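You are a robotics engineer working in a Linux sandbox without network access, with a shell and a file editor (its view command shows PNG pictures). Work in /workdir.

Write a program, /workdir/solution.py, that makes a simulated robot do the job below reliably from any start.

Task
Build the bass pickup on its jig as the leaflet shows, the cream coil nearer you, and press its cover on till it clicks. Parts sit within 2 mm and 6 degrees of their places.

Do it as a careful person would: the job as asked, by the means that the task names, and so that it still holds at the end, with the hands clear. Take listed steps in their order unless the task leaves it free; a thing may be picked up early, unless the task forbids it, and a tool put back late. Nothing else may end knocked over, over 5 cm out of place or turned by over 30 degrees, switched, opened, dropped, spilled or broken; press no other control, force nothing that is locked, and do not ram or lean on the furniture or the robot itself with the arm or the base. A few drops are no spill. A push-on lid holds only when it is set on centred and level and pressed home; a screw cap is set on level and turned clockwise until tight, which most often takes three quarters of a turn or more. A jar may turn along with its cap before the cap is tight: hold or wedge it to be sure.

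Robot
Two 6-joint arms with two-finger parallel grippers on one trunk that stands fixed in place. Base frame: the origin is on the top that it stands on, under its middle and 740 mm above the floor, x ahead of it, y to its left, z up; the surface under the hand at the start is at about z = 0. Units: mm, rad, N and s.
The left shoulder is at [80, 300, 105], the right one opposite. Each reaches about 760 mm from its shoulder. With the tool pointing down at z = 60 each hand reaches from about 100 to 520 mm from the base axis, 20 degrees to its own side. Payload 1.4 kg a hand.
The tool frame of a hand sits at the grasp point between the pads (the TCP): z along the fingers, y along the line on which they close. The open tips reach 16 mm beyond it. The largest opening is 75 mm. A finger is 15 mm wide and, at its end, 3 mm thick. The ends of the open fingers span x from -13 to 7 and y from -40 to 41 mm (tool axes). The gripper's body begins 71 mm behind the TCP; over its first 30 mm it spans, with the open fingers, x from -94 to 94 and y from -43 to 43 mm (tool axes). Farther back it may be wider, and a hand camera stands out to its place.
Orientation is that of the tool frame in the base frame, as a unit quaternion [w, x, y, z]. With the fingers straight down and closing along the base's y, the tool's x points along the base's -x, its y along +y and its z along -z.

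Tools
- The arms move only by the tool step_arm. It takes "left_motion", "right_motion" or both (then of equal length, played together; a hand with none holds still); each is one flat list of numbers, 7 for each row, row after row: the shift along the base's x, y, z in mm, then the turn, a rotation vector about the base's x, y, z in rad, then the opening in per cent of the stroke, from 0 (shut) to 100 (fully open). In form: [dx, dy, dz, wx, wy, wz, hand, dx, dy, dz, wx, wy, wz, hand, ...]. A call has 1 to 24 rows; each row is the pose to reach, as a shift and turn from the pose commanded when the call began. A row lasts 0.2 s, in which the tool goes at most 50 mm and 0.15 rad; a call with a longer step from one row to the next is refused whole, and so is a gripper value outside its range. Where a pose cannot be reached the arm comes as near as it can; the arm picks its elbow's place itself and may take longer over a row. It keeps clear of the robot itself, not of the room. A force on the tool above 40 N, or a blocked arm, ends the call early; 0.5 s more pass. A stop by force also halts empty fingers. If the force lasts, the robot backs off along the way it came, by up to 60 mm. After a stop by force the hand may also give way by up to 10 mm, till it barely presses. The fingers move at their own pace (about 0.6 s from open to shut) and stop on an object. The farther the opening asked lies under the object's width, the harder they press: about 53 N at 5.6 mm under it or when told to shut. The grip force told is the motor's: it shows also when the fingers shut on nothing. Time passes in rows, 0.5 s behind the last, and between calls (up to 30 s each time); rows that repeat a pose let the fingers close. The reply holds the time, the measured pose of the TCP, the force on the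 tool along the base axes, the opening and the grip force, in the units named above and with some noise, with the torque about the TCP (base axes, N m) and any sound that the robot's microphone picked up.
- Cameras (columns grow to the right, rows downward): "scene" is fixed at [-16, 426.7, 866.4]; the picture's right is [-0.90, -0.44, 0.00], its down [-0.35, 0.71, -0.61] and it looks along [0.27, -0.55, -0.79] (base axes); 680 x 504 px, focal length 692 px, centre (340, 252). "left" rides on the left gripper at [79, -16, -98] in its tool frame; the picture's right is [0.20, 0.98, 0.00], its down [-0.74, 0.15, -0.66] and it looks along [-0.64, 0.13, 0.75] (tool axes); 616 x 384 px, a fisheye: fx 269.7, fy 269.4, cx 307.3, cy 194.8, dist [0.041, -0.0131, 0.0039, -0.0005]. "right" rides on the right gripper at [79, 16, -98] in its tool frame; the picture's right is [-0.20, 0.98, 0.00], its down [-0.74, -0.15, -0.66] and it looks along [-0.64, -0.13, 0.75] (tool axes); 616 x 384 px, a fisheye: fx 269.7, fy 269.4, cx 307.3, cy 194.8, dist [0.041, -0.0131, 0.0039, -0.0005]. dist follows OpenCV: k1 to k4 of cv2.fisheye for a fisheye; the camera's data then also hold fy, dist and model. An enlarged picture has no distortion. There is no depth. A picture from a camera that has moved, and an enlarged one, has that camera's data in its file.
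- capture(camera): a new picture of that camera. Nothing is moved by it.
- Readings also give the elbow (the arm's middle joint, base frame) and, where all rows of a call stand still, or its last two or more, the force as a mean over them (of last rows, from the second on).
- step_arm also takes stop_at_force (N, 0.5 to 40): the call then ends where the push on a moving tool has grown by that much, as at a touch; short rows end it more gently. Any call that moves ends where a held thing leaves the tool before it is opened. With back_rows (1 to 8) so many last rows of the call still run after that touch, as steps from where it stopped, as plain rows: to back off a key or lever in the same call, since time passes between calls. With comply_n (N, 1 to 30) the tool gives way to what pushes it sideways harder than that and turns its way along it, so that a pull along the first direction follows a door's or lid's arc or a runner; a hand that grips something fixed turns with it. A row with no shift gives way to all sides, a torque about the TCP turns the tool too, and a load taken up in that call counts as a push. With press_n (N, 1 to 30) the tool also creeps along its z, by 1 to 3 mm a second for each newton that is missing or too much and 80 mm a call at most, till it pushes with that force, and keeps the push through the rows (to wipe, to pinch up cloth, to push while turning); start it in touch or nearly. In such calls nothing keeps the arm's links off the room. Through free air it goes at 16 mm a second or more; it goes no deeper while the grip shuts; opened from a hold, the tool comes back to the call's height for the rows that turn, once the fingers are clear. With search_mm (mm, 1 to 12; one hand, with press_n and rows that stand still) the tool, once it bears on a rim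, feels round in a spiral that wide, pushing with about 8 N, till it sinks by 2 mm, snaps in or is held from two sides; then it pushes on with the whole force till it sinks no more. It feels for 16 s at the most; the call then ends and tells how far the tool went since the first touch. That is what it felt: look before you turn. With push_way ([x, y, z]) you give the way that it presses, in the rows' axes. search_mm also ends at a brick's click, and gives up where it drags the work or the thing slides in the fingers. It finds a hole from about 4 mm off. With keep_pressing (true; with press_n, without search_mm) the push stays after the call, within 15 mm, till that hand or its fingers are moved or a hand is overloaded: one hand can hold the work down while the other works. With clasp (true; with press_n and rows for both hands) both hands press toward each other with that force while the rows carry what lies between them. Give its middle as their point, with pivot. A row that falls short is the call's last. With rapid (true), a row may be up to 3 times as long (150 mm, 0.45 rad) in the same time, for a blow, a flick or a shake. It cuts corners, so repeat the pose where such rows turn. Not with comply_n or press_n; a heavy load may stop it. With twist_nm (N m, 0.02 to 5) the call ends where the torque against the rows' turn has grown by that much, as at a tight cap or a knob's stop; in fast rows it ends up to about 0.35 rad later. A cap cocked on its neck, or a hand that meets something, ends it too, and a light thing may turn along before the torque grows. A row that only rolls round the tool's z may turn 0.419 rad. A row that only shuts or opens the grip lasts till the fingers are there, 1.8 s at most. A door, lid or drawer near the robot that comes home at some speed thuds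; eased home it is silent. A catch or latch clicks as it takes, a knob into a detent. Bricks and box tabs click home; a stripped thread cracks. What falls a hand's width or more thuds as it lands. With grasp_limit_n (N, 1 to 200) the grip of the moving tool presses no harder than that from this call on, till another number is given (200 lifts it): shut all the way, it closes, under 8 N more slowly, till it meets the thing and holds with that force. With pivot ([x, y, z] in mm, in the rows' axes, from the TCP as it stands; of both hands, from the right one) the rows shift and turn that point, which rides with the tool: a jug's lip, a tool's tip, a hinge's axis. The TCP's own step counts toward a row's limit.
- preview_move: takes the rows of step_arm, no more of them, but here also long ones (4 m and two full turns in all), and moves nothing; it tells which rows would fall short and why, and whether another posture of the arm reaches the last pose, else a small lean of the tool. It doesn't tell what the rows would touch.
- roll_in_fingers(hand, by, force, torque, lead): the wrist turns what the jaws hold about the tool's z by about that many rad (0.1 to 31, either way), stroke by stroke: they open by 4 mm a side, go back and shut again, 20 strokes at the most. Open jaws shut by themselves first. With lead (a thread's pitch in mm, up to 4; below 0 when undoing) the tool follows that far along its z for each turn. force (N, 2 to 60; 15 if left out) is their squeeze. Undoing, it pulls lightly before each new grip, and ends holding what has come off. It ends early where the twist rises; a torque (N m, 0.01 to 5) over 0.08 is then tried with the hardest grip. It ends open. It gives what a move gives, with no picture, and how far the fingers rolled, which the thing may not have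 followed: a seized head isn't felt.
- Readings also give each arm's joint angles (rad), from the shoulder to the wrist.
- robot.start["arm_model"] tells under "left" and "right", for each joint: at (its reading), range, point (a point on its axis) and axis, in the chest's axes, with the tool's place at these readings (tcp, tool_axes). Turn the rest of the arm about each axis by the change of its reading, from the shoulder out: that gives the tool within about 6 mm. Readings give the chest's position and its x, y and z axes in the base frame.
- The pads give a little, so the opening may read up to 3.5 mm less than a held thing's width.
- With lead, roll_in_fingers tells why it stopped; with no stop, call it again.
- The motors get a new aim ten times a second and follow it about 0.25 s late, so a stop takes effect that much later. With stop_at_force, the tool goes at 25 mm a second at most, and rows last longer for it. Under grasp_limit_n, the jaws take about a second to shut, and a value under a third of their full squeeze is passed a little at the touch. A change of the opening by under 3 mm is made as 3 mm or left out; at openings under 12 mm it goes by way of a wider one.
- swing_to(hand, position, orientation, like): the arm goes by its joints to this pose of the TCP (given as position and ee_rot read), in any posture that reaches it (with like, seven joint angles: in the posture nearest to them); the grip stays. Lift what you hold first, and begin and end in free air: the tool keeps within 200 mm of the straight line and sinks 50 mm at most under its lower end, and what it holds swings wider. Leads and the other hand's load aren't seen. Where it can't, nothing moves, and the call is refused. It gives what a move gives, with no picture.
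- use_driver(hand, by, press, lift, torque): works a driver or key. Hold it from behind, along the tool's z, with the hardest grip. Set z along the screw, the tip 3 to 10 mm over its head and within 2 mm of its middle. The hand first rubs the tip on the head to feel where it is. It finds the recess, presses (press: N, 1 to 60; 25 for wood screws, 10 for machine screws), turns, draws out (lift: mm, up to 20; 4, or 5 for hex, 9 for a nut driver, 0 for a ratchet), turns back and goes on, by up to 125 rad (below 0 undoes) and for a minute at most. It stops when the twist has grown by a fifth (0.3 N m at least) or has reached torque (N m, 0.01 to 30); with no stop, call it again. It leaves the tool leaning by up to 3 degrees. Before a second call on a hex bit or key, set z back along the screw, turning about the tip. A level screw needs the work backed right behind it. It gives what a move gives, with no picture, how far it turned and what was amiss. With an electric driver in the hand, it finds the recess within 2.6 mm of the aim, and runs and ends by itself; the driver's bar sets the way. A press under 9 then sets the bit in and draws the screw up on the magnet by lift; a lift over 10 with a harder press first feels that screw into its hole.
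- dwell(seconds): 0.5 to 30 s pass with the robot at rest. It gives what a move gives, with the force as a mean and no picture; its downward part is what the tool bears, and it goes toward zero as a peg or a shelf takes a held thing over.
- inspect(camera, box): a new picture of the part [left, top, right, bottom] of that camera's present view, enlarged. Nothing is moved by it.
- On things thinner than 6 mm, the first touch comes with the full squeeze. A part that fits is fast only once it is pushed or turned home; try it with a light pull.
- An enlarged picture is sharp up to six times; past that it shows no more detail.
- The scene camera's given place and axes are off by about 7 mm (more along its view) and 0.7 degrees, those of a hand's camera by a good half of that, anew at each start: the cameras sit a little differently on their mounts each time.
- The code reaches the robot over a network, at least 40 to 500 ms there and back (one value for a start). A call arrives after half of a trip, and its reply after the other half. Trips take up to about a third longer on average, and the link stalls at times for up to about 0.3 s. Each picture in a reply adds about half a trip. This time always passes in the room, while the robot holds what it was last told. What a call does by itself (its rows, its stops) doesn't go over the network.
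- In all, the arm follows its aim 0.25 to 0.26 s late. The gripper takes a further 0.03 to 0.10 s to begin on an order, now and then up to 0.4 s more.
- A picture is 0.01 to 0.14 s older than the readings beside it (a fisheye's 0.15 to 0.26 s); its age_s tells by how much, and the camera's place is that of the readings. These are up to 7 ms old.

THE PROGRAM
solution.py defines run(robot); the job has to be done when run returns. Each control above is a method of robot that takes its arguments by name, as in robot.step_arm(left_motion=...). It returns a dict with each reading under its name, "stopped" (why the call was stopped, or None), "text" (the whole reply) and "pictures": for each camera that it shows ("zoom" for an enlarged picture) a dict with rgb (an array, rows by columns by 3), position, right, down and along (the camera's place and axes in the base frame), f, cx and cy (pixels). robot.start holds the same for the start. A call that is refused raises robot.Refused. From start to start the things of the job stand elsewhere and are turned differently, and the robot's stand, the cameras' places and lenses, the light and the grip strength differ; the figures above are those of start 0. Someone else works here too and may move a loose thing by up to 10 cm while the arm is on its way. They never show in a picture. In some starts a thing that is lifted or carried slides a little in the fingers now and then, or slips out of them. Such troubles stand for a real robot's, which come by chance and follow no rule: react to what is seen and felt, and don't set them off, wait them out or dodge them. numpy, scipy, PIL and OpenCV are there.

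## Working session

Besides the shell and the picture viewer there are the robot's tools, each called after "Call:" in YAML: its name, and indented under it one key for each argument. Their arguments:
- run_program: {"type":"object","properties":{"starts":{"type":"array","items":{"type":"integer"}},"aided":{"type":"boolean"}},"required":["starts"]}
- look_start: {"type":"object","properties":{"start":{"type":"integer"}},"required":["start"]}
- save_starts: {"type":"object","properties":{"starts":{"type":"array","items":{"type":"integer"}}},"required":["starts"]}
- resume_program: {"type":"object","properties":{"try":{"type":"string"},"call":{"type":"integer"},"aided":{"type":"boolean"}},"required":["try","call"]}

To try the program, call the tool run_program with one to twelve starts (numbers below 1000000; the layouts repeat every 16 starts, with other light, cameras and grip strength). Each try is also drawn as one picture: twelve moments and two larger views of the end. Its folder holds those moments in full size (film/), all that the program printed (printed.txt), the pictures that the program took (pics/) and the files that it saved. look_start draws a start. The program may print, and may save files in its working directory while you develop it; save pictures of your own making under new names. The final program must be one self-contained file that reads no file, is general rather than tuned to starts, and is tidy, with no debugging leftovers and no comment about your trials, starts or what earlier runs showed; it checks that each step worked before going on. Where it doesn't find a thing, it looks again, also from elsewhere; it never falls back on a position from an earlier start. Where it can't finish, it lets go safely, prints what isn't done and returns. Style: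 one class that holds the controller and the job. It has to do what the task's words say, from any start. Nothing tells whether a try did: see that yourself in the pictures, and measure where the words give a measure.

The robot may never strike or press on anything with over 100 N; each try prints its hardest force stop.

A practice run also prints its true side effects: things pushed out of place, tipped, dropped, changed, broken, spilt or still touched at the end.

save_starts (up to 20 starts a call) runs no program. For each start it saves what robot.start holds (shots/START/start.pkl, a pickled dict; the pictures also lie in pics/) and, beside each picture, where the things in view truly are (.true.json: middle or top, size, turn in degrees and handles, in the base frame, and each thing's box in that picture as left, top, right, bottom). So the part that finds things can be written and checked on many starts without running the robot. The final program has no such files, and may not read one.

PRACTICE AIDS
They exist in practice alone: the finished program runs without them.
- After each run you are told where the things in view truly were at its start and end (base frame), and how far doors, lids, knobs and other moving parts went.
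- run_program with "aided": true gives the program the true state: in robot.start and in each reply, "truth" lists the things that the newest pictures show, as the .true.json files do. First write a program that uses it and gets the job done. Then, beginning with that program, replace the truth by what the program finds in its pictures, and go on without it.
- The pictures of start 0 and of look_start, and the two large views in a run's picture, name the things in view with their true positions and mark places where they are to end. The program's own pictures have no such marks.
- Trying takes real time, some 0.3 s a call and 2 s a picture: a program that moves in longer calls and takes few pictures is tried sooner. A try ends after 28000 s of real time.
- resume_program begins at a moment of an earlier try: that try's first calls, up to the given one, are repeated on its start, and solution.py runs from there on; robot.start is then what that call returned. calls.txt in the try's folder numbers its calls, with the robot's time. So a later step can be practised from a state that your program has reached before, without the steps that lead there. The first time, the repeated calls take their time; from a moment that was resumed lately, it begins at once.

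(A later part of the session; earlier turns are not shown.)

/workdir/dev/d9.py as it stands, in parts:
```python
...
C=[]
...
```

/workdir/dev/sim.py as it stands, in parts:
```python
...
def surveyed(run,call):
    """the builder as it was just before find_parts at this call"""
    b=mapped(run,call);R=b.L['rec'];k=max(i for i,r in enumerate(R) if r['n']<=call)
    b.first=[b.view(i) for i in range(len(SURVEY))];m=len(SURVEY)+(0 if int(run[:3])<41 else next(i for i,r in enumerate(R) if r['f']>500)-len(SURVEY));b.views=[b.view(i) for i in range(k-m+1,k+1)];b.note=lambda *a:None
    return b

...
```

```bash
cd /workdir; cat dev/src/h_hand.py
```

```text
    # -------------------------------------------------------------------- handling

    def approach(self, part, seat, grasps):
        """Brings the open hand over a part; gives the hand's pose for the grasp in the part's frame."""
        for _ in range(3):
            self.rise()
            pick = self.plan_pick(part, seat, grasps)
            grip, over, self.opening = inv(pick.grasp), pick.over, pick.gap
            self.tried.append(pick.hand)
            upright = self.raised(shift(*pick.hand[:3, 3]) @ turn(heading(over @ DOWN)) @ DOWN, CRUISE)
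            self.travel(upright if lies(part.pose) and upright is not None and self.route(upright) else over)
            if self.track(part, self.look(), rough=True):
                if norm(offset(self.hand, over)[3:]) > 0.2:
                    self.travel(over)
                return grip
            self.tried.pop()
        raise self.Setback(f"the {part.kind} does not stay in one place")

    def feel_top(self, part, grip):
        """Touches a part with the shut fingers, corrects its distance and tells how much higher it lay."""
        top = apply(part.pose, (0, 0, KINDS[part.kind].top))
        sight = (self.hand @ self.mount)[:3, 3] - top
        R = (part.pose @ grip)[:3, :3]
        hand = frame(R, top - R @ [np.clip(-60 * grip[2, 0], -5.6, 5.6), 0, 0.2])
        opening, self.opening = self.opening, 0
        self.glide(shift(z=4) @ hand, 2.5)
        higher = self.touch_down(2) - hand[2, 3]
        if "out of reach" in self.reading["text"]:
            higher = min(higher, 0)
        self.note("felt", higher, self.reading["right_wrist_force"])  #D
        self.glide(shift(z=7) @ self.hand, 4)
        self.set_opening(opening)
        if higher > 4.5 or top[2] + higher < KINDS[part.kind].top - 6:
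            self.lose(part)
            raise self.Setback(f"the {part.kind} was not felt where it was seen")
        part.pose = shift(*sight * higher / sight[2]) @ part.pose
        return higher

    def reach_down(self, part, hand):
        """Lowers the open fingers beside a part; the joints stick and slip, so it may take several goes."""
        under, over = KINDS[part.kind].band
        self.glide(lifted(hand, 6), 6, stop_at_force=9)
        for _ in range(7):
            self.glide(hand, 4, stop_at_force=9)
            miss = self.hand[:3, 3] - hand[:3, 3]
            self.note("down", miss, self.reading["right_wrist_force"])  #D
            if norm(miss[:2]) < 2 and -under < miss[2] < over or miss[2] > 6:
                break
            if miss[2] > 0 and self.reading["right_wrist_force"][2] > 6:
                break
        if miss[2] > over + 1.2:
            raise self.Blocked(f"the fingers did not get down beside the {part.kind}")

    def pick(self, part, seat, grasps=None):
        """Takes hold of a part, with one of the given grasps or with one that suits its seat."""
        kind = KINDS[part.kind]
        grip = self.approach(part, seat, grasps)
        self.glide(lifted(part.pose @ grip, min(kind.top - kind.grip, 8) + 7), 15)
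        if lies(part.pose):
            self.reach_down(part, shift(z=2) @ part.pose @ grip)
            self.touch_down(2)
            self.note("bench", self.hand[2, 3] - (part.pose @ grip)[2, 3])  #D
            part.pose = shift(z=self.hand[2, 3] + 0.35 - (part.pose @ grip)[2, 3]) @ part.pose
        else:
            view = self.look(CLOSE)
            if not self.track(part, view, rough=False):
                raise self.Setback(f"the {part.kind} has moved")
            if kind.top - kind.grip < 5 and abs(self.feel_top(part, grip)) > 2.5:
                part.pose = self.track_part(view, part, rough=False, felt=True).pose
            self.reach_down(part, part.pose @ grip)
        self.close_on(part, span(part, inv(grip)))

    def close_on(self, part, width):
        """Shuts the fingers, which centre a part and square it up between them."""
        kind = KINDS[part.kind]
        self.set_opening(0, grasp_limit_n=kind.squeeze)
        self.note("grip", self.gap, self.reading["right_grip_force"])  #D
        if not width - 3.8 < self.gap < width + 0.7:
            self.set_opening(width + 12)
            self.lose(part)
            raise self.Blocked(f"the fingers did not close on the {part.kind}")
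        part.grasp = seen = inv(self.hand) @ part.pose
        if width == kind.width:
            middle = apply(seen, (0, 0, kind.grip))
            pitch = np.degrees(np.arctan2(-seen[0, 2], -seen[2, 2]))
            part.grasp = shift(middle[0], 0, middle[2]) @ DOWN @ turn(0, pitch) @ shift(z=-kind.grip)
        self.note("grasp", offset(part.grasp, seen) * [1, 1, 1, 57, 57, 57])  #D
        self.held, part.home = part, self.hand
        self.take_in(self.reading)

    def aim(self, host, local):
        """From a new picture, the pose that the held part has to reach."""
        view = self.look(WIDE if host is self.jig else CLOSE)
        self.sight_held(view)
        drift = self.sight_build(view)
        if host is self.jig:
            return drift @ host.pose @ local
        view.camera = inv(drift) @ view.camera
        return drift @ self.fit(view, host, spread(0.25, 0.05, 0.05, 0.25), 2).pose @ local

    def line_up(self, host, local):
        """Brings the held part to just over its seat, and gives that seat."""
        part, kind = self.held, KINDS[self.held.kind]
        ends = corners(*kind.blocks[0][3:5], 0, 0)
        for look in range(4):
            seat = self.aim(host, local)
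            above = part.pose[2, 3] - seat[2, 3]
            miss = np.abs(apply(shift(z=-above) @ part.pose, ends) - apply(seat, ends)).max()
            self.note("aim", offset(seat, part.pose) * [1, 1, 1, 57, 57, 57], miss)  #D
            if look == 3 or miss < 0.5 * look + (0.9 if part.kind == "pole" else 0.4) and above < kind.lead + 7:
                return seat
            self.glide(shift(z=kind.lead + 4.5) @ seat @ inv(part.grasp), 12, shake=True)

    def feel_jig(self, hand, point):
        """Gives the level at which the hand truly has a pose over the jig, where it bears with `point`.

        It is felt on the free strip of the jig's top, which the arm's errors shift alike.
        """
        x, y, _ = apply(inv(self.jig.pose), point)
        way = apply(self.jig.pose, (x, np.copysign(39, y), JIG)) - point
        start = self.hand
        self.glide(shift(*way[:2]) @ start)
        self.glide(shift(*way) @ shift(z=6) @ hand, 12, shake=True)
        level = self.touch_down() - way[2]
        self.note("jig", level - hand[2, 3])  #D
        self.glide(shift(*way[:2]) @ start, 12)
        self.glide(start)
        return level

    def stands_at(self, level):
        """Corrects how the held part hangs in the fingers, knowing the level that it stands on."""
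        part, kind = self.held, KINDS[self.held.kind]
        sight = (self.hand @ self.mount)[:3, 3] - apply(part.pose, (-kind.blocks[0][3], 0, kind.top))
        self.note("stands", level - part.pose[2, 3])  #D
        part.pose = shift(*sight * (level - part.pose[2, 3]) / sight[2]) @ part.pose
        part.grasp = inv(self.hand) @ part.pose

    def wiggle(self, host, local, radius, caught):
        """Circles and twists the held part under a light push till it drops in; gives its height over the seat."""
        part, kind = self.held, KINDS[self.held.kind]
        seat = self.line_up(host, local)
        self.glide(shift(z=kind.lead + 1) @ seat @ inv(part.grasp), 2.5)
        if part.kind == "pole":
            self.touch_down()
            self.note("plain", part.pose[2, 3] - seat[2, 3], caught)  #D
            if part.pose[2, 3] - seat[2, 3] >= caught:
                self.play([self.pose_at(self.q)] * 2, press_n=4, search_mm=2 + radius, push_way=[0, 0, -1])
        else:
            flat, k = frame(self.hand[:3, :3].T), np.arange(24)
            sizes = radius * np.clip(np.minimum(k - 1, 11 - k / 2) / 4, 0, 1)
            circle = np.c_[np.cos(k), np.sin(k), np.sin(1.6 * k) / 2] * sizes[:, None]
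            self.bear_down(2 + radius / 3, [flat @ shift(x, y) @ turn(yaw) @ inv(flat) for x, y, yaw in circle])
        self.note("at", offset(seat, part.pose) * [1, 1, 1, 57, 57, 57], self.reading["right_wrist_force"])  #D
        height = part.pose[2, 3] - seat[2, 3]
        if part.kind == "pole" and caught < height < kind.lead + 4:
            self.stands_at(seat[2, 3] + kind.lead)
        return height

    def tip_in(self, host, local, radius):
        """Feeds one end of a held bar into its bracket, then lowers the other while it sways."""
        part = self.held

        def posture(along, across, yaw, tip):
            return shift(along - 34, across) @ turn(yaw, -tip) @ shift(34)

        entry, moves = posture(3.5, 0, 0, 3.5), []
        self.line_up(host, local @ entry)
        self.touch_down(2.5)
        for k in range(72):
            sway = np.sin(k * np.pi / 4)
            moves.append(posture(np.interp(k, (0, 20, 62, 69), (3.5, -4, -3, 0)),
                                 sway * (2.5 + 0.6 * radius) * np.interp(k, (26, 33), (1, 0)),
                                 sway * (0.5 + radius) * np.interp(k, (30, 34, 60, 69), (0, 1, 1, 0)),
                                 np.interp(k, (28, 34, 62), (3.5, 2, 0))))
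        self.bear_down(2, [part.grasp @ inv(entry) @ move @ inv(part.grasp) for move in moves])

    def insert(self, part, host, local, caught):
        """Works the held part into its seat till it is less than `caught` above it."""
        for radius in (2, 2.5, 3.5, 2.5):
            if part.kind in BARS:
                seat = host.pose @ local
                floor = self.feel_jig(seat @ inv(part.grasp), seat[:3, 3])
                self.tip_in(host, local, radius)
                height = self.touch_down() - floor
            else:
                height = self.wiggle(host, local, radius, caught)
            self.note("HEIGHT", height, caught, self.reading["right_wrist_force"])  #D
            if height < caught:
                return
            self.glide(shift(z=18 if part.kind in BARS else 6) @ self.hand, 5)
        raise self.Setback(f"the {part.kind} does not go into its seat")

    def place(self, part, host, local):
        """Carries the held part to its seat and lets it go there; one that slips over its seat may be in it."""
        kind = KINDS[part.kind]
        self.rise()
        self.sight_held(self.look(CLOSE))
        plan = self.plan_release(part, part.grasp, host.pose @ local)
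        if not plan:
            raise self.Setback(f"the {part.kind} cannot be brought to its seat as it is held")
        _, hand, pose, lift = plan
        self.travel(shift(z=max(kind.lead + 12, CRUISE - pose[2, 3])) @ hand)
        caught = min(kind.caught, lift + 5) if part.kind == "pole" else kind.caught
        try:
            self.insert(part, host, inv(host.pose) @ pose, caught)
        except self.Setback as setback:
            if self.held or norm(self.hand[:2, 3] - hand[:2, 3]) > 10:
                raise
            self.note("SETBACK at seat", setback)  #D
            self.things.append(part)
        self.let_go(part)

    def let_go(self, part):
        """Opens the fingers and draws them off upward, along their faces."""
        self.held = None
        self.set_opening(max(span(part, part.grasp) + 6, 12.5))
        across = self.hand[:3, 1]
        self.glide(shift(*22 * ((0, 0, 1) - across[2] * across)) @ self.hand, 6)

    def put_down(self, hand):
        """Lowers the held part toward this pose of the hand till it rests, and lets it go."""
        over = self.raised(hand, max(CRUISE - hand[2, 3], 20))
        self.travel(shift(z=20) @ hand if over is None else over)
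        self.glide(shift(z=6) @ hand, 10, stop_at_force=9)
        self.touch_down(2)
        self.let_go(self.held)

    def set_aside(self, part, attitude, grasps):
        """Sets the held part down where there is room for these grasps."""
        spot = self.free_spot(part, attitude, [part.grasp] + grasps)
        self.note("aside", spot[:3, 3], heading(spot))  #D
        self.put_down(spot @ inv(part.grasp))
        part.pose = spot

    def make_room(self, pole, seat, anyway):
        """Moves a lying pole into the open, by its sides or its ends, unless it can be set upright from where it is."""
        pick = next(self.ranked_picks(pole, seat), None)
        if pick is None or pick.cost > 36 or anyway:
            ends = [(end_grasp(tilt, beside), 2 + abs(beside) / 2)
                    for tilt, beside in ((0, 0), (0, 3), (0, 5.5), (20, -2), (20, -4.5), (39, -2), (39, -3.5))]
            self.pick(pole, None, [(lying_grasp(90, 12), 0)] + ends)
            self.set_aside(pole, shift(z=4.75) @ turn(0, -90) @ shift(z=-12), [lying_grasp(55)])

    def drag_clear(self, part):
        """Presses the shut fingers on a part that they cannot get around, and drags it toward open ground."""
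        x, y, z = KINDS[part.kind].blocks[0][3:6]
        tops = [(inv(shift(z=2 * z + 2) @ turn(yaw, -tilt) @ DOWN), 0) for yaw, tilt in product((0, 90), TILTS[:4])]
        grip = self.approach(part, None, tops)
        sides, margins = (apply(part.pose, patch(np.linspace(-x, x, 15), (-w, w), z + 1)) for w in (y, y + 9))

        def hindrance(way):
            passed = sides + np.linspace(0.2, 1, 5)[:, None, None] * way
            return (np.maximum(-self.clearance(passed, part), 0).sum() + 5 * np.sum(self.inland(sides + way) < 5)
                    + np.sum(self.clearance(margins + way, part) < 0) + norm(way) / 15
                    + 100 * (self.hover(shift(*way) @ part.pose @ grip) is None))

        way = min((length * turn(yaw)[:3, 0] for length in (15, 30, 45) for yaw in range(0, 360, 30)), key=hindrance)
        self.note("drag", way, hindrance(way), hindrance(0 * way))  #D
        self.set_opening(0)
        self.glide(shift(z=4) @ part.pose @ grip, 8)
        self.touch_down()
        start = self.hand
        self.bear_down(5, [inv(start) @ shift(*way * min(k / 20, 1)) @ start for k in range(24)])
        part.pose = shift(*self.hand[:2, 3] - start[:2, 3]) @ part.pose
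        self.glide(shift(z=15) @ self.hand, 6)

    def topple(self, part):
        """Sets a held part that stands on its side down aslant, so that it falls flat."""
        kind = KINDS[part.kind]
        aslant = turn(0, 0, 45) @ shift(y=kind.width / 2)
        self.set_aside(part, aslant, [])
        part.pose = part.pose @ inv(aslant) @ shift(y=-kind.top / 2)

    def turn_over(self, spacer):
        """Rolls a held spacer that lies on its side a quarter turn, holding it by its ends."""
        first, last = (inv(shift(0, -1, 3.6) @ turn(90, -tilt) @ DOWN) for tilt in (-24, 42))
        spacer.kind = "spacer" + TIPPED
        self.set_aside(spacer, np.eye(4), [first, last])
        self.pick(spacer, None, [(first, 0)])
        spot = spacer.pose
        self.put_down(spot @ inv(last))
        spacer.pose = spot

    def take(self, part, seat, stuck):
        """Gets a part into the fingers the right way up; one that is `stuck` has withstood the usual grasps."""
        if lies(part.pose):
            self.make_room(part, seat, stuck)
        elif stuck and part.kind == "plate":
            part.kind += BY_POSTS
        elif stuck and part.kind != "pole":
            self.drag_clear(part)
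        for _ in range(3):
            tipped = part.kind.endswith(TIPPED)
            self.pick(part, None if tipped else seat)
            if plain(part.kind) == "spacer" and self.gap > ON_ITS_SIDE:
                self.turn_over(part)
            elif not tipped:
                return
            elif plain(part.kind) == "spacer":
                self.put_down(part.home)
            else:
                self.topple(part)
            part.kind = plain(part.kind)
        raise self.Setback(f"the {part.kind} does not stay the right way up")

    def press(self, part, seat, force, spots):
        """Pushes with the shut fingers on spots along a part; gives its height over the seat as felt then."""
        top = apply(seat, (0, 0, KINDS[part.kind].top))
        above = max(part.pose[2, 3] - seat[2, 3], 0)
        options = [(tilt, shift(*top) @ turn(heading(self.jig.pose) + yaw, -tilt) @ DOWN)
                   for yaw in (180, 0) for tilt in (0, 10)]
        plan = self.best_reachable(options, 20)
        if not plan:
            raise self.Setback(f"the {part.kind} cannot be reached to press it")
        self.set_opening(0)
        self.travel(shift(z=above + 20) @ plan[1])
        heights = []
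        for x in spots:
            aside = shift(*x * seat[:3, 0])
            hand = aside @ plan[1]
            self.glide(shift(z=above + 20) @ hand)
            level = self.feel_jig(hand, apply(aside, top))
            self.glide(shift(z=above + 6) @ hand, 8, shake=True)
            self.touch_down()
            self.bear_down(force, [np.eye(4)] * 12)
            self.note("press", force, offset(hand, self.hand)[:3], self.reading["right_wrist_force"])  #D
            heights.append(self.touch_down() - level)
            self.note("FELT", heights[-1])  #D
            self.glide(shift(z=20) @ self.hand, 8)
        return max(heights)

    def snap_on(self, cover, seat):
        """Presses the cover in its middle, and then toward its ends, till it clicks."""
        for spot in (0, -19, 19, 0):
            if not self.clicked:
                self.press(cover, seat, 30, [spot])

    def seat_views(self, part, seat):
        """Pictures of a part that was let go, from where the hand is and, unless it is a pole, from its side."""
        views = [self.look(CLOSE)]
        if part.kind != "pole":
            over = shift(*seat[:2, 3], max(self.hand[2, 3], CRUISE))
            sides = [over @ turn(heading(seat) + yaw) @ DOWN for yaw in (90, -90, 60, -60, 120, -120)]
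            side = next((side for side in sides if self.within_reach(side) and self.route(side)), None)
            if side is not None:
                self.travel(side)
                views.append(self.look(CLOSE))
        for view in views:
            view.camera = inv(self.sight_build(view)) @ view.camera
        return views

    def seat_error(self, part, seat):
        """Looks at a part that was let go: how well it shows, and how far it is beside and over its seat."""
        kind, views, fits = KINDS[part.kind], self.seat_views(part, seat), []
        for x, z in product((0, -2, 2) if part.kind in BARS else (0,), np.linspace(0, min(kind.lead, 12), 4)):
            part.pose = seat @ shift(x, 0, z)
            if part.kind == "pole":
                fit = self.fit(views[0], part, spread(0.25, 2, 0.3, 0.1), 4)
                part.pose, shares = fit.pose, [fit.share]
            else:
                self.locate(part, views, spread(1.5, 1.5, 1, 1.5), 4, 0.2)
                self.locate(part, views, spread(1, 1, 1, 1), 3, 0.2)
                shares = self.locate(part, views, spread(0.15, 0.15, 0.2, 0.15), 2, 0.2)
            fits.append((np.mean(shares or [0]) - 0.004 * z, part.pose))
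        share, part.pose = max(fits, key=lambda fit: fit[0])
        ends = corners(*kind.blocks[0][3:5], 0, 0)
        miss = np.abs(apply(inv(seat) @ part.pose, ends) - ends)
        self.note("SEAT", offset(seat, part.pose) * [1, 1, 1, 57, 57, 57], miss[:, :2].max(), miss[:, 2].max(), [f[0] for f in fits])  #D
        return share, miss[:, :2].max(), miss[:, 2].max()

    # --------------------------------------------------------------------- the job

    def settle(self, part, seat):
        """Makes sure that a part that was let go is home; where the picture leaves doubt, a push tells."""
        share, across, height = self.seat_error(part, seat)
        if share < 0.6 and part.kind != "pole":
            self.lose(part)
            raise self.Setback(f"the {part.kind} does not show in its seat")
        if across > 2.5:
            home = False
        elif part.kind == "cover":
            self.snap_on(part, seat)
            home = self.clicked
        elif share < 0.6 or across > 1.1 or height > 1.3:
            height = self.press(part, seat, 8, (-27, 27) if part.kind in BARS else (0,))
            if height < -1.8:
                self.lose(part)
                raise self.Setback(f"the {part.kind} is not felt in its seat")
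            home = height < KINDS[part.kind].proud
            if part.kind == "pole":
                part.pose = shift(z=height) @ seat
        else:
            home = True
        if not home:
            part.rating, part.misses = np.inf, 0
            raise self.Setback(f"the {part.kind} is not home")
        if across < 1.1 and part.kind != "pole":
            seat = shift(*part.pose[:2, 3], seat[2, 3]) @ turn(heading(part.pose))
        part.pose, part.built = seat, True

    def build(self, kind, host, local):
        """Takes a part of this kind to its place on the host, trying again after setbacks."""
        self.tried, self.clicked, seat, blocked = [], False, host.pose @ local, 0
        for _ in range(15):
            try:
                if self.held:
                    self.put_down(self.held.home)
                part = self.choose(kind)
                self.note("==", part.kind, part.pose[:3, 3], lean(part.pose), self.reading["t"])  #D
                part.misses += 1
                if kind != "pole" and self.was_lost(kind) and part.rating < 0.55:
                    self.study(part)
                stuck, blocked = blocked > 1, blocked % 2
                self.take(part, seat, stuck)
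                self.place(part, host, local)
                part.kind = kind
                return self.settle(part, seat)
            except self.troubles as setback:
                blocked += isinstance(setback, self.Blocked)
                print(f"Trying again: {setback}.")
                self.note("SETBACK", setback, traceback.format_exc()[-500:] * (not isinstance(setback, self.Setback)))  #D
        raise self.Setback(f"the {kind} could not be put in its place")

    def prepare(self):
        """Finds the jig, calibrates the arm on it and maps the parts."""
        self.park_left_arm()
        for aside in (0, 12, -8):
            try:
                self.survey(aside)
                self.find_jig()
                self.calibrate()
                return self.find_parts()
            except self.troubles as setback:
                print(f"Looking again: {setback}.")
                self.note("SETBACK", setback, traceback.format_exc()[-500:] * (not isinstance(setback, self.Setback)))  #D
        raise self.Setback("the bench could not be surveyed")

    def withdraw(self):
        """Sets down what the hand still holds and takes the hand clear of the work."""
        if self.held:
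            self.put_down(self.held.home)
        self.rise()
        self.glide(shift(z=30) @ self.hand)

    def run(self):
        steps = list(STEPS)
        try:
            self.prepare()
            while steps:
                kind, host, local = steps[0]
                self.build(kind, self.parts(host, built=True)[0], local)
                steps.pop(0)
            print("The pickup is built and its cover has clicked home.")
        except Exception as setback:
            self.note("STOP", traceback.format_exc()[-500:])  #D
            print(f"Stopped: {setback}. Not fitted: {', '.join(kind for kind, _, _ in steps)}.")
        try:
            self.withdraw()
        except self.troubles as setback:
            print(f"The hand is not clear of the work: {setback}.")
```

```bash
cd /workdir; cat dev/src/z_dev.py dev/d9.py dev/d5.py dev/sim.py dev/d6.py; cat dev/hook_late.py
```

```text
import sys, pickle, time, traceback, os
sys.path.insert(0, '/workdir/dev')
np.set_printoptions(precision=2, suppress=True, linewidth=200)


class Counter:
    def __init__(s, r): s.r = r; s.n = 0; s.start = r.start; s.Refused = r.Refused
    def __getattr__(s, k):
        f = getattr(s.r, k)
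        def g(**kw):
            s.n += 1
            return f(**kw)
        return g


class Dev(PickupBuilder):
    def __init__(s, robot):
        s.rec = []; s.out = open('notes.txt', 'w'); s.npic = 0
        super().__init__(Counter(robot))
    def note(s, *a):
        f = lambda x: '%.2f' % x if isinstance(x, (float, np.floating)) else str(np.round(x, 2)) if isinstance(x, (np.ndarray, list)) else str(x)
        print('%d' % s.robot.n, *map(f, a), file=s.out, flush=True)
    def odd(s, options):
        ex = [l for l in s.reading['text'].split('\n') if not l.startswith(('t:', 'left_', 'right_', 'chest', 'right joints allow', 'left joints allow'))]
        if ex or s.reading['stopped']: s.note('!!', s.reading['stopped'], ' / '.join(ex)[:400])
    def seen(s, view):
        view.n = s.robot.n
        s.rec.append(dict(n=view.n, q=view.q, gap=view.gap, camera=view.camera, f=view.f, centre=view.centre, fits=[], held=s.held.kind if s.held else None,
                          things=[(t.kind, t.pose, t.built) for t in s.things]))
    def fitted(s, view, part, fit, edges=None):
        for r in s.rec[::-1]:
            if r['n'] == view.n:
                r['fits'].append((part.kind if part else 'build', view.camera, part.pose if part else None, fit.pose, fit.share, fit.count,
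                                  (edges if part is None else s.open_edges(view, part)).astype(np.float32))); break
        if view.n == s.robot.n and VERBOSE: s.note("  fit", part.kind if part else 'build', fit.share, fit.count, *([offset(part.pose, fit.pose) * [1, 1, 1, 57, 57, 57]] if part else []))
    def save(s):
        pickle.dump(dict(rec=s.rec, errors=s.errors, mount=s.mount, jig=s.jig and s.jig.pose, start={k: v for k, v in s.robot.start.items()},
                         things=[(t.kind, t.pose, t.built) for t in s.things], wood=s.wood, borders=s.borders), open('log.pkl', 'wb'))
    @classmethod
    def resumed(cls, robot, run, call):
        import glob
        L = pickle.load(open(glob.glob('/workdir/runs/' + run.replace('_', '_start'))[0] + '/log.pkl', 'rb'))
        now = robot.start; robot.start = L['start']; s = cls(robot); s.robot.n = call
        s.errors, s.mount = L['errors'], L['mount']
        for k in ('wood',):
            if L.get(k) is not None: setattr(s, k, L[k])
        if isinstance(L.get('borders'), list): s.borders = L['borders']
        r = [r for r in L['rec'] if r['n'] <= call][-1]
        s.things = [new_thing(k, p) for k, p, _ in r['things']]
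        for t, (_, _, b) in zip(s.things, r['things']): t.built = b; t.rating = 0.5
        s.jig = s.parts('jig', True)[0]; s.body = s.parts('trunk') + s.parts('shoulder')
        F = sorted(glob.glob(glob.glob('/workdir/runs/' + run.replace('_', '_start'))[0] + '/pics/*_zoom.png'), key=lambda f: int(os.path.basename(f).split('_')[0]))
        V = []
        for f, x in list(zip(F, L['rec']))[:len(SURVEY)]:
            v = Record(rgb=cv2.GaussianBlur(cv2.imread(f)[:, :, ::-1].astype(np.float32), (0, 0), .6), f=x['f'], centre=x['centre'], mask=np.zeros((616, 616), np.uint8), q=x['q'], gap=x['gap'], n=x['n']); s.set_camera(v); V.append(v)
        s.first = Record(views=V, things=[new_thing(k, p) for k, p, _ in next(x for x in L['rec'] if len(x['things']) > 8)['things']])
        if 'right_ee_rot' not in now: now = robot.dwell(seconds=0.5)
        s.take_in(now); s.opening = 0 if r['held'] else s.gap
        if r['held']:
            hand = s.pose_at(r['q'] + s.errors)
            s.held = min(s.parts(r['held']), key=lambda t: norm(t.pose[:3, 3] - hand[:3, 3]))
            s.held.grasp = inv(hand) @ s.held.pose; s.held.home = None; s.take_in(now)
        return s


RESUME = None; VERBOSE = False
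exec(open('/workdir/dev/hook.py').read())


def run(robot):
    d = Hook.resumed(robot, *RESUME) if RESUME else Hook(robot)
    try:
        d.run()
    except Exception:
        print(traceback.format_exc()[-500:]); d.note(traceback.format_exc()[-600:])
    d.note('END t', d.reading['t']); d.save()
# cache of candidates after drops
exec(open('/workdir/dev/sim.py').read())
import time,warnings,re;warnings.simplefilter('ignore')
C=[]
for d in sorted(glob.glob('/workdir/runs/03[78]_*')+glob.glob('/workdir/runs/041_*')):
    N=open(d+'/notes.txt').read().split('\n');run=os.path.basename(d).replace('start','');kind=None
    for l in N:
        m=re.match(r'(\d+) DROP ([a-z ]+?) \[',l)
        if m: kind=plain(m.group(2))
        m=re.match(r'(\d+) TRUE ([a-z ]+?) \[',l)
        if m and kind and kind!='pole':
            T=[np.array(re.sub(r'[\[\]]',' ',x.split(kind)[1]).split(),float) for x in N if x.startswith(m.group(1)+' TRUE '+kind)]
            if T and max(t[2] for t in T)<80: C.append((run,int(m.group(1)),kind,T))
            kind=None
C.append(('041_38',337,'magnet',[np.array([385,-13,14,8,20,-70.])]))
half=int(sys.argv[1]);out=[]
for run,call,kind,T in C[half::2]:
    b=None;import gc;gc.collect();b=surveyed(run,call);t=time.time()
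    b.first=Record(views=b.first,things=[new_thing(k,p) for k,p,_ in next(x for x in b.L['rec'] if len(x['things'])>8)['things']])
    b.things=[x for x in b.things if x.built or plain(x.kind)!=kind];F=[]
    for k in(kind,kind+TIPPED):
        if k in KINDS:
            for p in b.search(k,b.views,(0.96,1,1.05,1.1,1.16)):
                face=apply(p.pose,KINDS[k].face)
                now,before=(np.ma.median(np.ma.masked_invalid([colour_at(v,face) for v in V]),axis=0).filled(1) for V in(b.views,b.first.views))
                F.append(dict(kind=k,pose=p.pose,c=centre(p),rating=p.rating,dbg=p.dbg,diff=norm(np.log(now/before)),old=any(same_part(p,o) for o in b.first.things),tint=bool(b.has_tint(k,now)),air=b.air_under(k,p.pose),inside=b.clearance(face).min()))
    out.append(dict(run=run,call=call,kind=kind,T=T,F=F,jig=b.jig.pose[:2,3],built=[centre(x) for x in b.parts(kind,True)]));print(run,call,kind,len(F),round(time.time()-t),flush=True)
pickle.dump(out,open(f'/workdir/dev/cands{half}.pkl','wb'))
exec(open('/workdir/dev/sim.py').read())
import time,warnings;warnings.simplefilter('ignore')
for a in sys.argv[1:]:
    run,call,kind=a.split(':');call=int(call)
    b=surveyed(run,call);t=time.time()
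    b.first=Record(views=b.first,things=[new_thing(k,p) for k,p,_ in next(x for x in b.L['rec'] if len(x['things'])>8)['things']])
    b.lost=[new_thing(kind,shift(z=500))];b.note=lambda *a:Dev.note(b,*a)
    b.things=[x for x in b.things if x.built or plain(x.kind)!=kind]
    print(a,[l.strip() for l in open(glob.glob('/workdir/runs/'+run.replace('_','_start'))[0]+'/notes.txt') if l.startswith('%d TRUE'%call)][:2])
    for p in b.find_loose(kind,False)[:int(os.environ.get('N',4))]:
        print('   ',p.kind,apply(p.pose,KINDS[p.kind].blocks[0][:3]).round(),'lean %.0f rating %.2f'%(lean(p.pose),p.rating))
    print('    t',round(time.time()-t))
# offline helpers: a builder without a robot
import sys,os,subprocess,glob,json;sys.path.insert(0,'/workdir/dev')
subprocess.run(['python3','/workdir/dev/build.py','dev','/tmp/sol_dev.py'],stdout=subprocess.DEVNULL);exec(compile(open('/tmp/sol_dev.py').read(),'/tmp/sol_dev.py','exec'))
import data
os.chdir('/tmp')
class Fake:
    Refused=Exception
    def __init__(s,st): s.start=st
def offline(st):
    b=Hook(Fake(st));b.out=sys.stdout;return b
TR=pickle.load(open('/workdir/dev/truth.pkl','rb'))
def old_builder(s):
    """builder with the old survey logs, calibrated"""
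    st,log=data.load(s);b=offline(st);b.note=lambda *a:None;b.fitted=lambda *a:None;b.all=[];b.fviews=[]
    for l in log:
        if l.get('kind') in('survey','cal','finger'):
            b.take_in(l['reading']);v=make_view(l['pic']);v.q,v.gap,v.n=b.q,b.gap,-1;b.set_camera(v);(b.fviews if l['kind']=='finger' else b.all).append(v)
    b.views=b.all[:9];return b
def run_builder(run):
    run=glob.glob('/workdir/runs/'+run.replace('_','_start'))[0];L=pickle.load(open(run+'/log.pkl','rb'));b=offline(L['start']);b.note=lambda *a:None;b.fitted=lambda *a:None
    F=sorted(glob.glob(f'{run}/pics/*_zoom.png'),key=lambda f:int(os.path.basename(f).split('_')[0]));b.L=L
    def view(i):
        r=L['rec'][i];v=Record(rgb=cv2.GaussianBlur(cv2.imread(F[i])[:,:,::-1].astype(np.float32),(0,0),.6),f=r['f'],centre=r['centre'],mask=np.zeros((616,616),np.uint8),q=r['q'],gap=r['gap'],n=r['n']);b.set_camera(v);return v
    b.view=view;k=[i for i,r in enumerate(L['rec']) if r['f']>500][0];b.all=[view(i) for i in range(k)];b.fviews=[view(i) for i in range(k,k+3)];b.views=b.all[:len(SURVEY)];return b
def recal(b):
    it=iter(b.all[len(b.views):]);fv=iter(b.fviews if len(b.fviews)==3 else [b.fviews[k] for k in(4,1,0)]);n=[len(b.all)-len(b.views)]
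    def look(box=WIDE):
        v=next(fv) if box==FINGERS else next(it);b.gap=v.gap;return v
    def wr(p):
        n[0]-=1;return n[0]>=0
    b.look=look;b.travel=lambda p:None;b.set_opening=lambda w:None;b.within_reach=wr;b.find_jig();b.calibrate()
    for k in('look','travel','set_opening','within_reach'): del b.__dict__[k]
    return b
def true_things(s):
    out=[]
    for t in TR[32+s%16]:
        if t['name'] in NAMES:
            k=NAMES[t['name']];c=np.array(t['centre']);P=shift(c[0],c[1],t['foot_top_z'][0])@turn(t['yaw'])
            if k=='pole' and c[2]<6: P=shift(c[0],c[1],4.75)@turn(t['yaw'],90)@shift(z=-12)
            out.append(new_thing(k,P))
    return out
def report(b,s):
    T=true_things(s);mid=lambda t:apply(t.pose,(0,0,12 if t.kind=='pole' else 0));o=[]
    d=np.median([mid(b.parts(k)[0])-mid([t for t in T if t.kind==k][0]) for k in('magnet','cover','mat') if b.parts(k)],0)*[1,1,0]
    ok=lambda p,t:p.kind==t.kind and norm((mid(p)-mid(t)-d)[:2])<15
    for t in T:
        m=[p for p in b.things if ok(p,t)]
        if not m: o.append('MISS %s %d,%d'%(t.kind,*t.pose[:2,3]))
        elif t.kind=='pole' and abs(mid(m[0])[2]-mid(t)[2])>3: o.append('LEVEL %d,%d'%(*t.pose[:2,3],))
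    o+=['false %s %d,%d,%d:%.2f'%(p.kind,*mid(p),p.rating) for p in b.things[4:] if not any(ok(p,t) for t in T)]
    print(s,s%16,*['%s %.2f'%(k[:3],min(p.rating for p in b.parts(k))) for k in('plate','cover','black coil','cream coil','magnet','spacer') if b.parts(k)],'pole',np.array([p.rating for p in b.parts('pole') if any(ok(p,t) for t in T)][-3:]),*o,flush=True)
def mapped(run,call=None):
    b=run_builder(run);L=b.L;b.errors,b.mount=L['errors'],L['mount']
    T=L['things'] if call is None else [r for r in L['rec'] if r['n']<=call][-1]['things']
    b.things=[new_thing(k,p) for k,p,_ in T]
    for t,(k,p,bu) in zip(b.things,T): t.built=bu
    b.borders,b.wood=L.get('borders') if isinstance(L.get('borders'),list) else [],L.get('wood')
    b.jig=b.parts('jig',True)[0];b.note=print;b.set_opening=lambda *a,**k:None;b.robot.r.preview_move=lambda **k:{'text':'ok'}
    b.q=b.solve(shift(*b.jig.pose[:2,3],80)@DOWN);b.hand=b.pose_at(b.q+b.errors);return b
def surveyed(run,call):
    """the builder as it was just before find_parts at this call"""
    b=mapped(run,call);R=b.L['rec'];k=max(i for i,r in enumerate(R) if r['n']<=call)
    b.first=[b.view(i) for i in range(len(SURVEY))];m=len(SURVEY)+(0 if int(run[:3])<41 else next(i for i,r in enumerate(R) if r['f']>500)-len(SURVEY));b.views=[b.view(i) for i in range(k-m+1,k+1)];b.note=lambda *a:None
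    return b

def draw(b,views,parts,name='/workdir/v/s.png',size=260,R=75):
    rows=[]
    for p in parts:
        T=[]
        for v in views:
            c=pixels(v,apply(p.pose,(0,0,5)));r=R*v.f/norm(v.camera[:3,3]-p.pose[:3,3]);k=size/(2*r)
            M=np.array([[k,0,size/2-k*c[0]],[0,k,size/2-k*c[1]]]);im=cv2.warpAffine(v.rgb[:,:,::-1].clip(0,255).astype(np.uint8),M,(size,size),flags=cv2.INTER_CUBIC)
            for u in visible_edges(v,p.pose,KINDS[p.kind].edges,v.mask)[2]: cv2.circle(im,tuple(np.rint((M@np.r_[u,1])*16).astype(int)),10,(0,0,255),-1,cv2.LINE_AA,4)
            T.append(im)
        rows.append(np.hstack(T+[T[0]*0]*(6-len(T))))
    return rows
exec(open('/workdir/dev/sim.py').read())
import time,warnings;warnings.simplefilter('ignore')
# first surveys of finished runs: compare the map with the one the run made
for run in sys.argv[1:]:
    b=mapped(run);b.views=[b.view(i) for i in range(len(SURVEY))];b.note=lambda *a:None
    old=[new_thing(k,p) for k,p,_ in next(x for x in b.L['rec'] if len(x['things'])>8)['things']]
    b.things=[t for t in b.things if t.kind in('jig','bench','trunk','shoulder')];t=time.time();b.find_parts();o=[]
    for p in b.things:
        if p.kind in('jig','bench','trunk','shoulder','mat'): continue
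        m=[q for q in old if same_part(p,q)]
        if not m: o.append('NEW %s %d,%d,%d %.2f'%(p.kind,*p.pose[:3,3],p.rating))
        elif p.kind!='pole':
            d=min(norm(offset(p.pose@turn(a),m[0].pose)*[1,1,1,40,40,40]) for a in(0,180))
            if d>1.5: o.append('%s %.1f z%.1f/%.1f l%.1f/%.1f'%(p.kind,d,p.pose[2,3],m[0].pose[2,3],lean(p.pose),lean(m[0].pose)))
    print(run,round(time.time()-t),len(b.things),len(old),o,flush=True)
exec(open('/workdir/dev/hook_drop.py').read())
Base=Hook
class Hook(Base):
    """lets parts fall over the jig"""
    def place(s,part,host,local):
        k=plain(part.kind); s.late=False
        if s.left.get(k): s.left[k]-=1; s.late=True
        return Dev.place(s,part,host,local)
    def insert(s,part,*a):
        if s.late:
            s.late=False; back=(part.home[:3,3]-s.hand[:3,3])*[1,1,0]; f=s.rng.uniform(8,45)/norm(back)
            end=s.hand; spin=logm(part.home[:3,:3]@end[:3,:3].T)*min(f,1)
            s.glide(frame(expm(spin)@end[:3,:3],end[:3,3]+back*f+np.r_[s.rng.normal(0,4,2),0]))
            s.set_opening(min(75,span(part,part.grasp)+8)) if 0 else None
            s.opening=min(75,span(part,part.grasp)+8); s.fuse=None
            s.take_in(s.robot.step_arm(right_motion=s.rows(s.pose_at(s.q),[s.pose_at(s.q)]*4)))
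            s.note('DROP',part.kind,part.pose[:3,3]); s.dropped=plain(part.kind); s.surveys=0; s.true={}
            s.glide(shift(z=12)@s.hand) if 0 else None
            s.reading['text']+=' left the tool'
            try: s.check_grip()
            except s.Setback as e: raise ValueError(str(e))
        return super().insert(part,*a)
    def build(s,*a):
        if a[0] in SKIP or a[0]=='pole' and len(s.parts('pole',True))>=POLES: return
        try: return super().build(*a)
        except RuntimeError: raise
SEED=2; POLES=2; SKIP=('cover',)
PLAN=[('plate',0,1),('magnet',.7,1),('spacer',1,2),('black coil',.9,1),('cream coil',.9,1),('pole',1,1),('cover',0,1)]
```

```bash
cd /workdir; cat /tmp/c0.txt | tail -5; python3 - <<'E'
s=open('/workdir/dev/d9.py').read()
s=s.replace("for run,call,kind,T in C[half::2]:\n    b=None;import gc;gc.collect();b=surveyed(run,call);t=time.time()","os.makedirs('/workdir/dev/cands',exist_ok=True);print(len(C),flush=True)\nfor run,call,kind,T in C[half::2]:\n    if os.path.exists(f'/workdir/dev/cands/{run}_{call}.pkl'): continue\n    if os.fork(): os.wait(); continue\n    b=surveyed(run,call);t=time.time()")
s=s.replace("print(run,call,kind,len(F),round(time.time()-t),flush=True)\npickle.dump(out,open(f'/workdir/dev/cands{half}.pkl','wb'))","print(run,call,kind,len(F),round(time.time()-t),flush=True)\n    pickle.dump(out[-1],open(f'/workdir/dev/cands/{run}_{call}.pkl','wb'));os._exit(0)")
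open('/workdir/dev/d9.py','w').write(s)
E
cat dev/d9.py | tail -14
(OMP_NUM_THREADS=1 python3 dev/d9.py 0 > /tmp/c0.txt 2>&1 &) ; sleep 5; (OMP_NUM_THREADS=1 python3 dev/d9.py 1 > /tmp/c1.txt 2>&1 &); sleep 90; cat /tmp/c0.txt /tmp/c1.txt; free -m
```

```text
041_38 550 spacer 32 27
041_38 935 cream coil 32 29
041_45 201 spacer 31 26
041_45 526 black coil 28 29
041_46 262 spacer 45 27
for run,call,kind,T in C[half::2]:
    if os.path.exists(f'/workdir/dev/cands/{run}_{call}.pkl'): continue
    if os.fork(): os.wait(); continue
    b=surveyed(run,call);t=time.time()
    b.first=Record(views=b.first,things=[new_thing(k,p) for k,p,_ in next(x for x in b.L['rec'] if len(x['things'])>8)['things']])
    b.things=[x for x in b.things if x.built or plain(x.kind)!=kind];F=[]
    for k in(kind,kind+TIPPED):
        if k in KINDS:
            for p in b.search(k,b.views,(0.96,1,1.05,1.1,1.16)):
                face=apply(p.pose,KINDS[k].face)
                now,before=(np.ma.median(np.ma.masked_invalid([colour_at(v,face) for v in V]),axis=0).filled(1) for V in(b.views,b.first.views))
                F.append(dict(kind=k,pose=p.pose,c=centre(p),rating=p.rating,dbg=p.dbg,diff=norm(np.log(now/before)),old=any(same_part(p,o) for o in b.first.things),tint=bool(b.has_tint(k,now)),air=b.air_under(k,p.pose),inside=b.clearance(face).min()))
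    out.append(dict(run=run,call=call,kind=kind,T=T,F=F,jig=b.jig.pose[:2,3],built=[centre(x) for x in b.parts(kind,True)]));print(run,call,kind,len(F),round(time.time()-t),flush=True)
    pickle.dump(out[-1],open(f'/workdir/dev/cands/{run}_{call}.pkl','wb'));os._exit(0)
57
037_32 95 plate 9 11
037_32 214 magnet 38 18
037_33 169 magnet 41 16
037_33 394 cream coil 35 22
037_40 119 magnet 46 17
57
037_32 169 magnet 35 17
037_33 113 magnet 38 17
037_33 328 black coil 32 22
037_38 88 plate 8 13
037_40 160 magnet 45 17
               total        used        free      shared  buff/cache   available
Mem:            3984         941        2809          13         457        3043
Swap:              0           0           0
```

```bash
cd /workdir; sleep 500; cat /tmp/c0.txt /tmp/c1.txt | wc -l; ls dev/cands | wc -l; pgrep -f d9.py
```

```text
55
53
13494
13500
13687
13688
```

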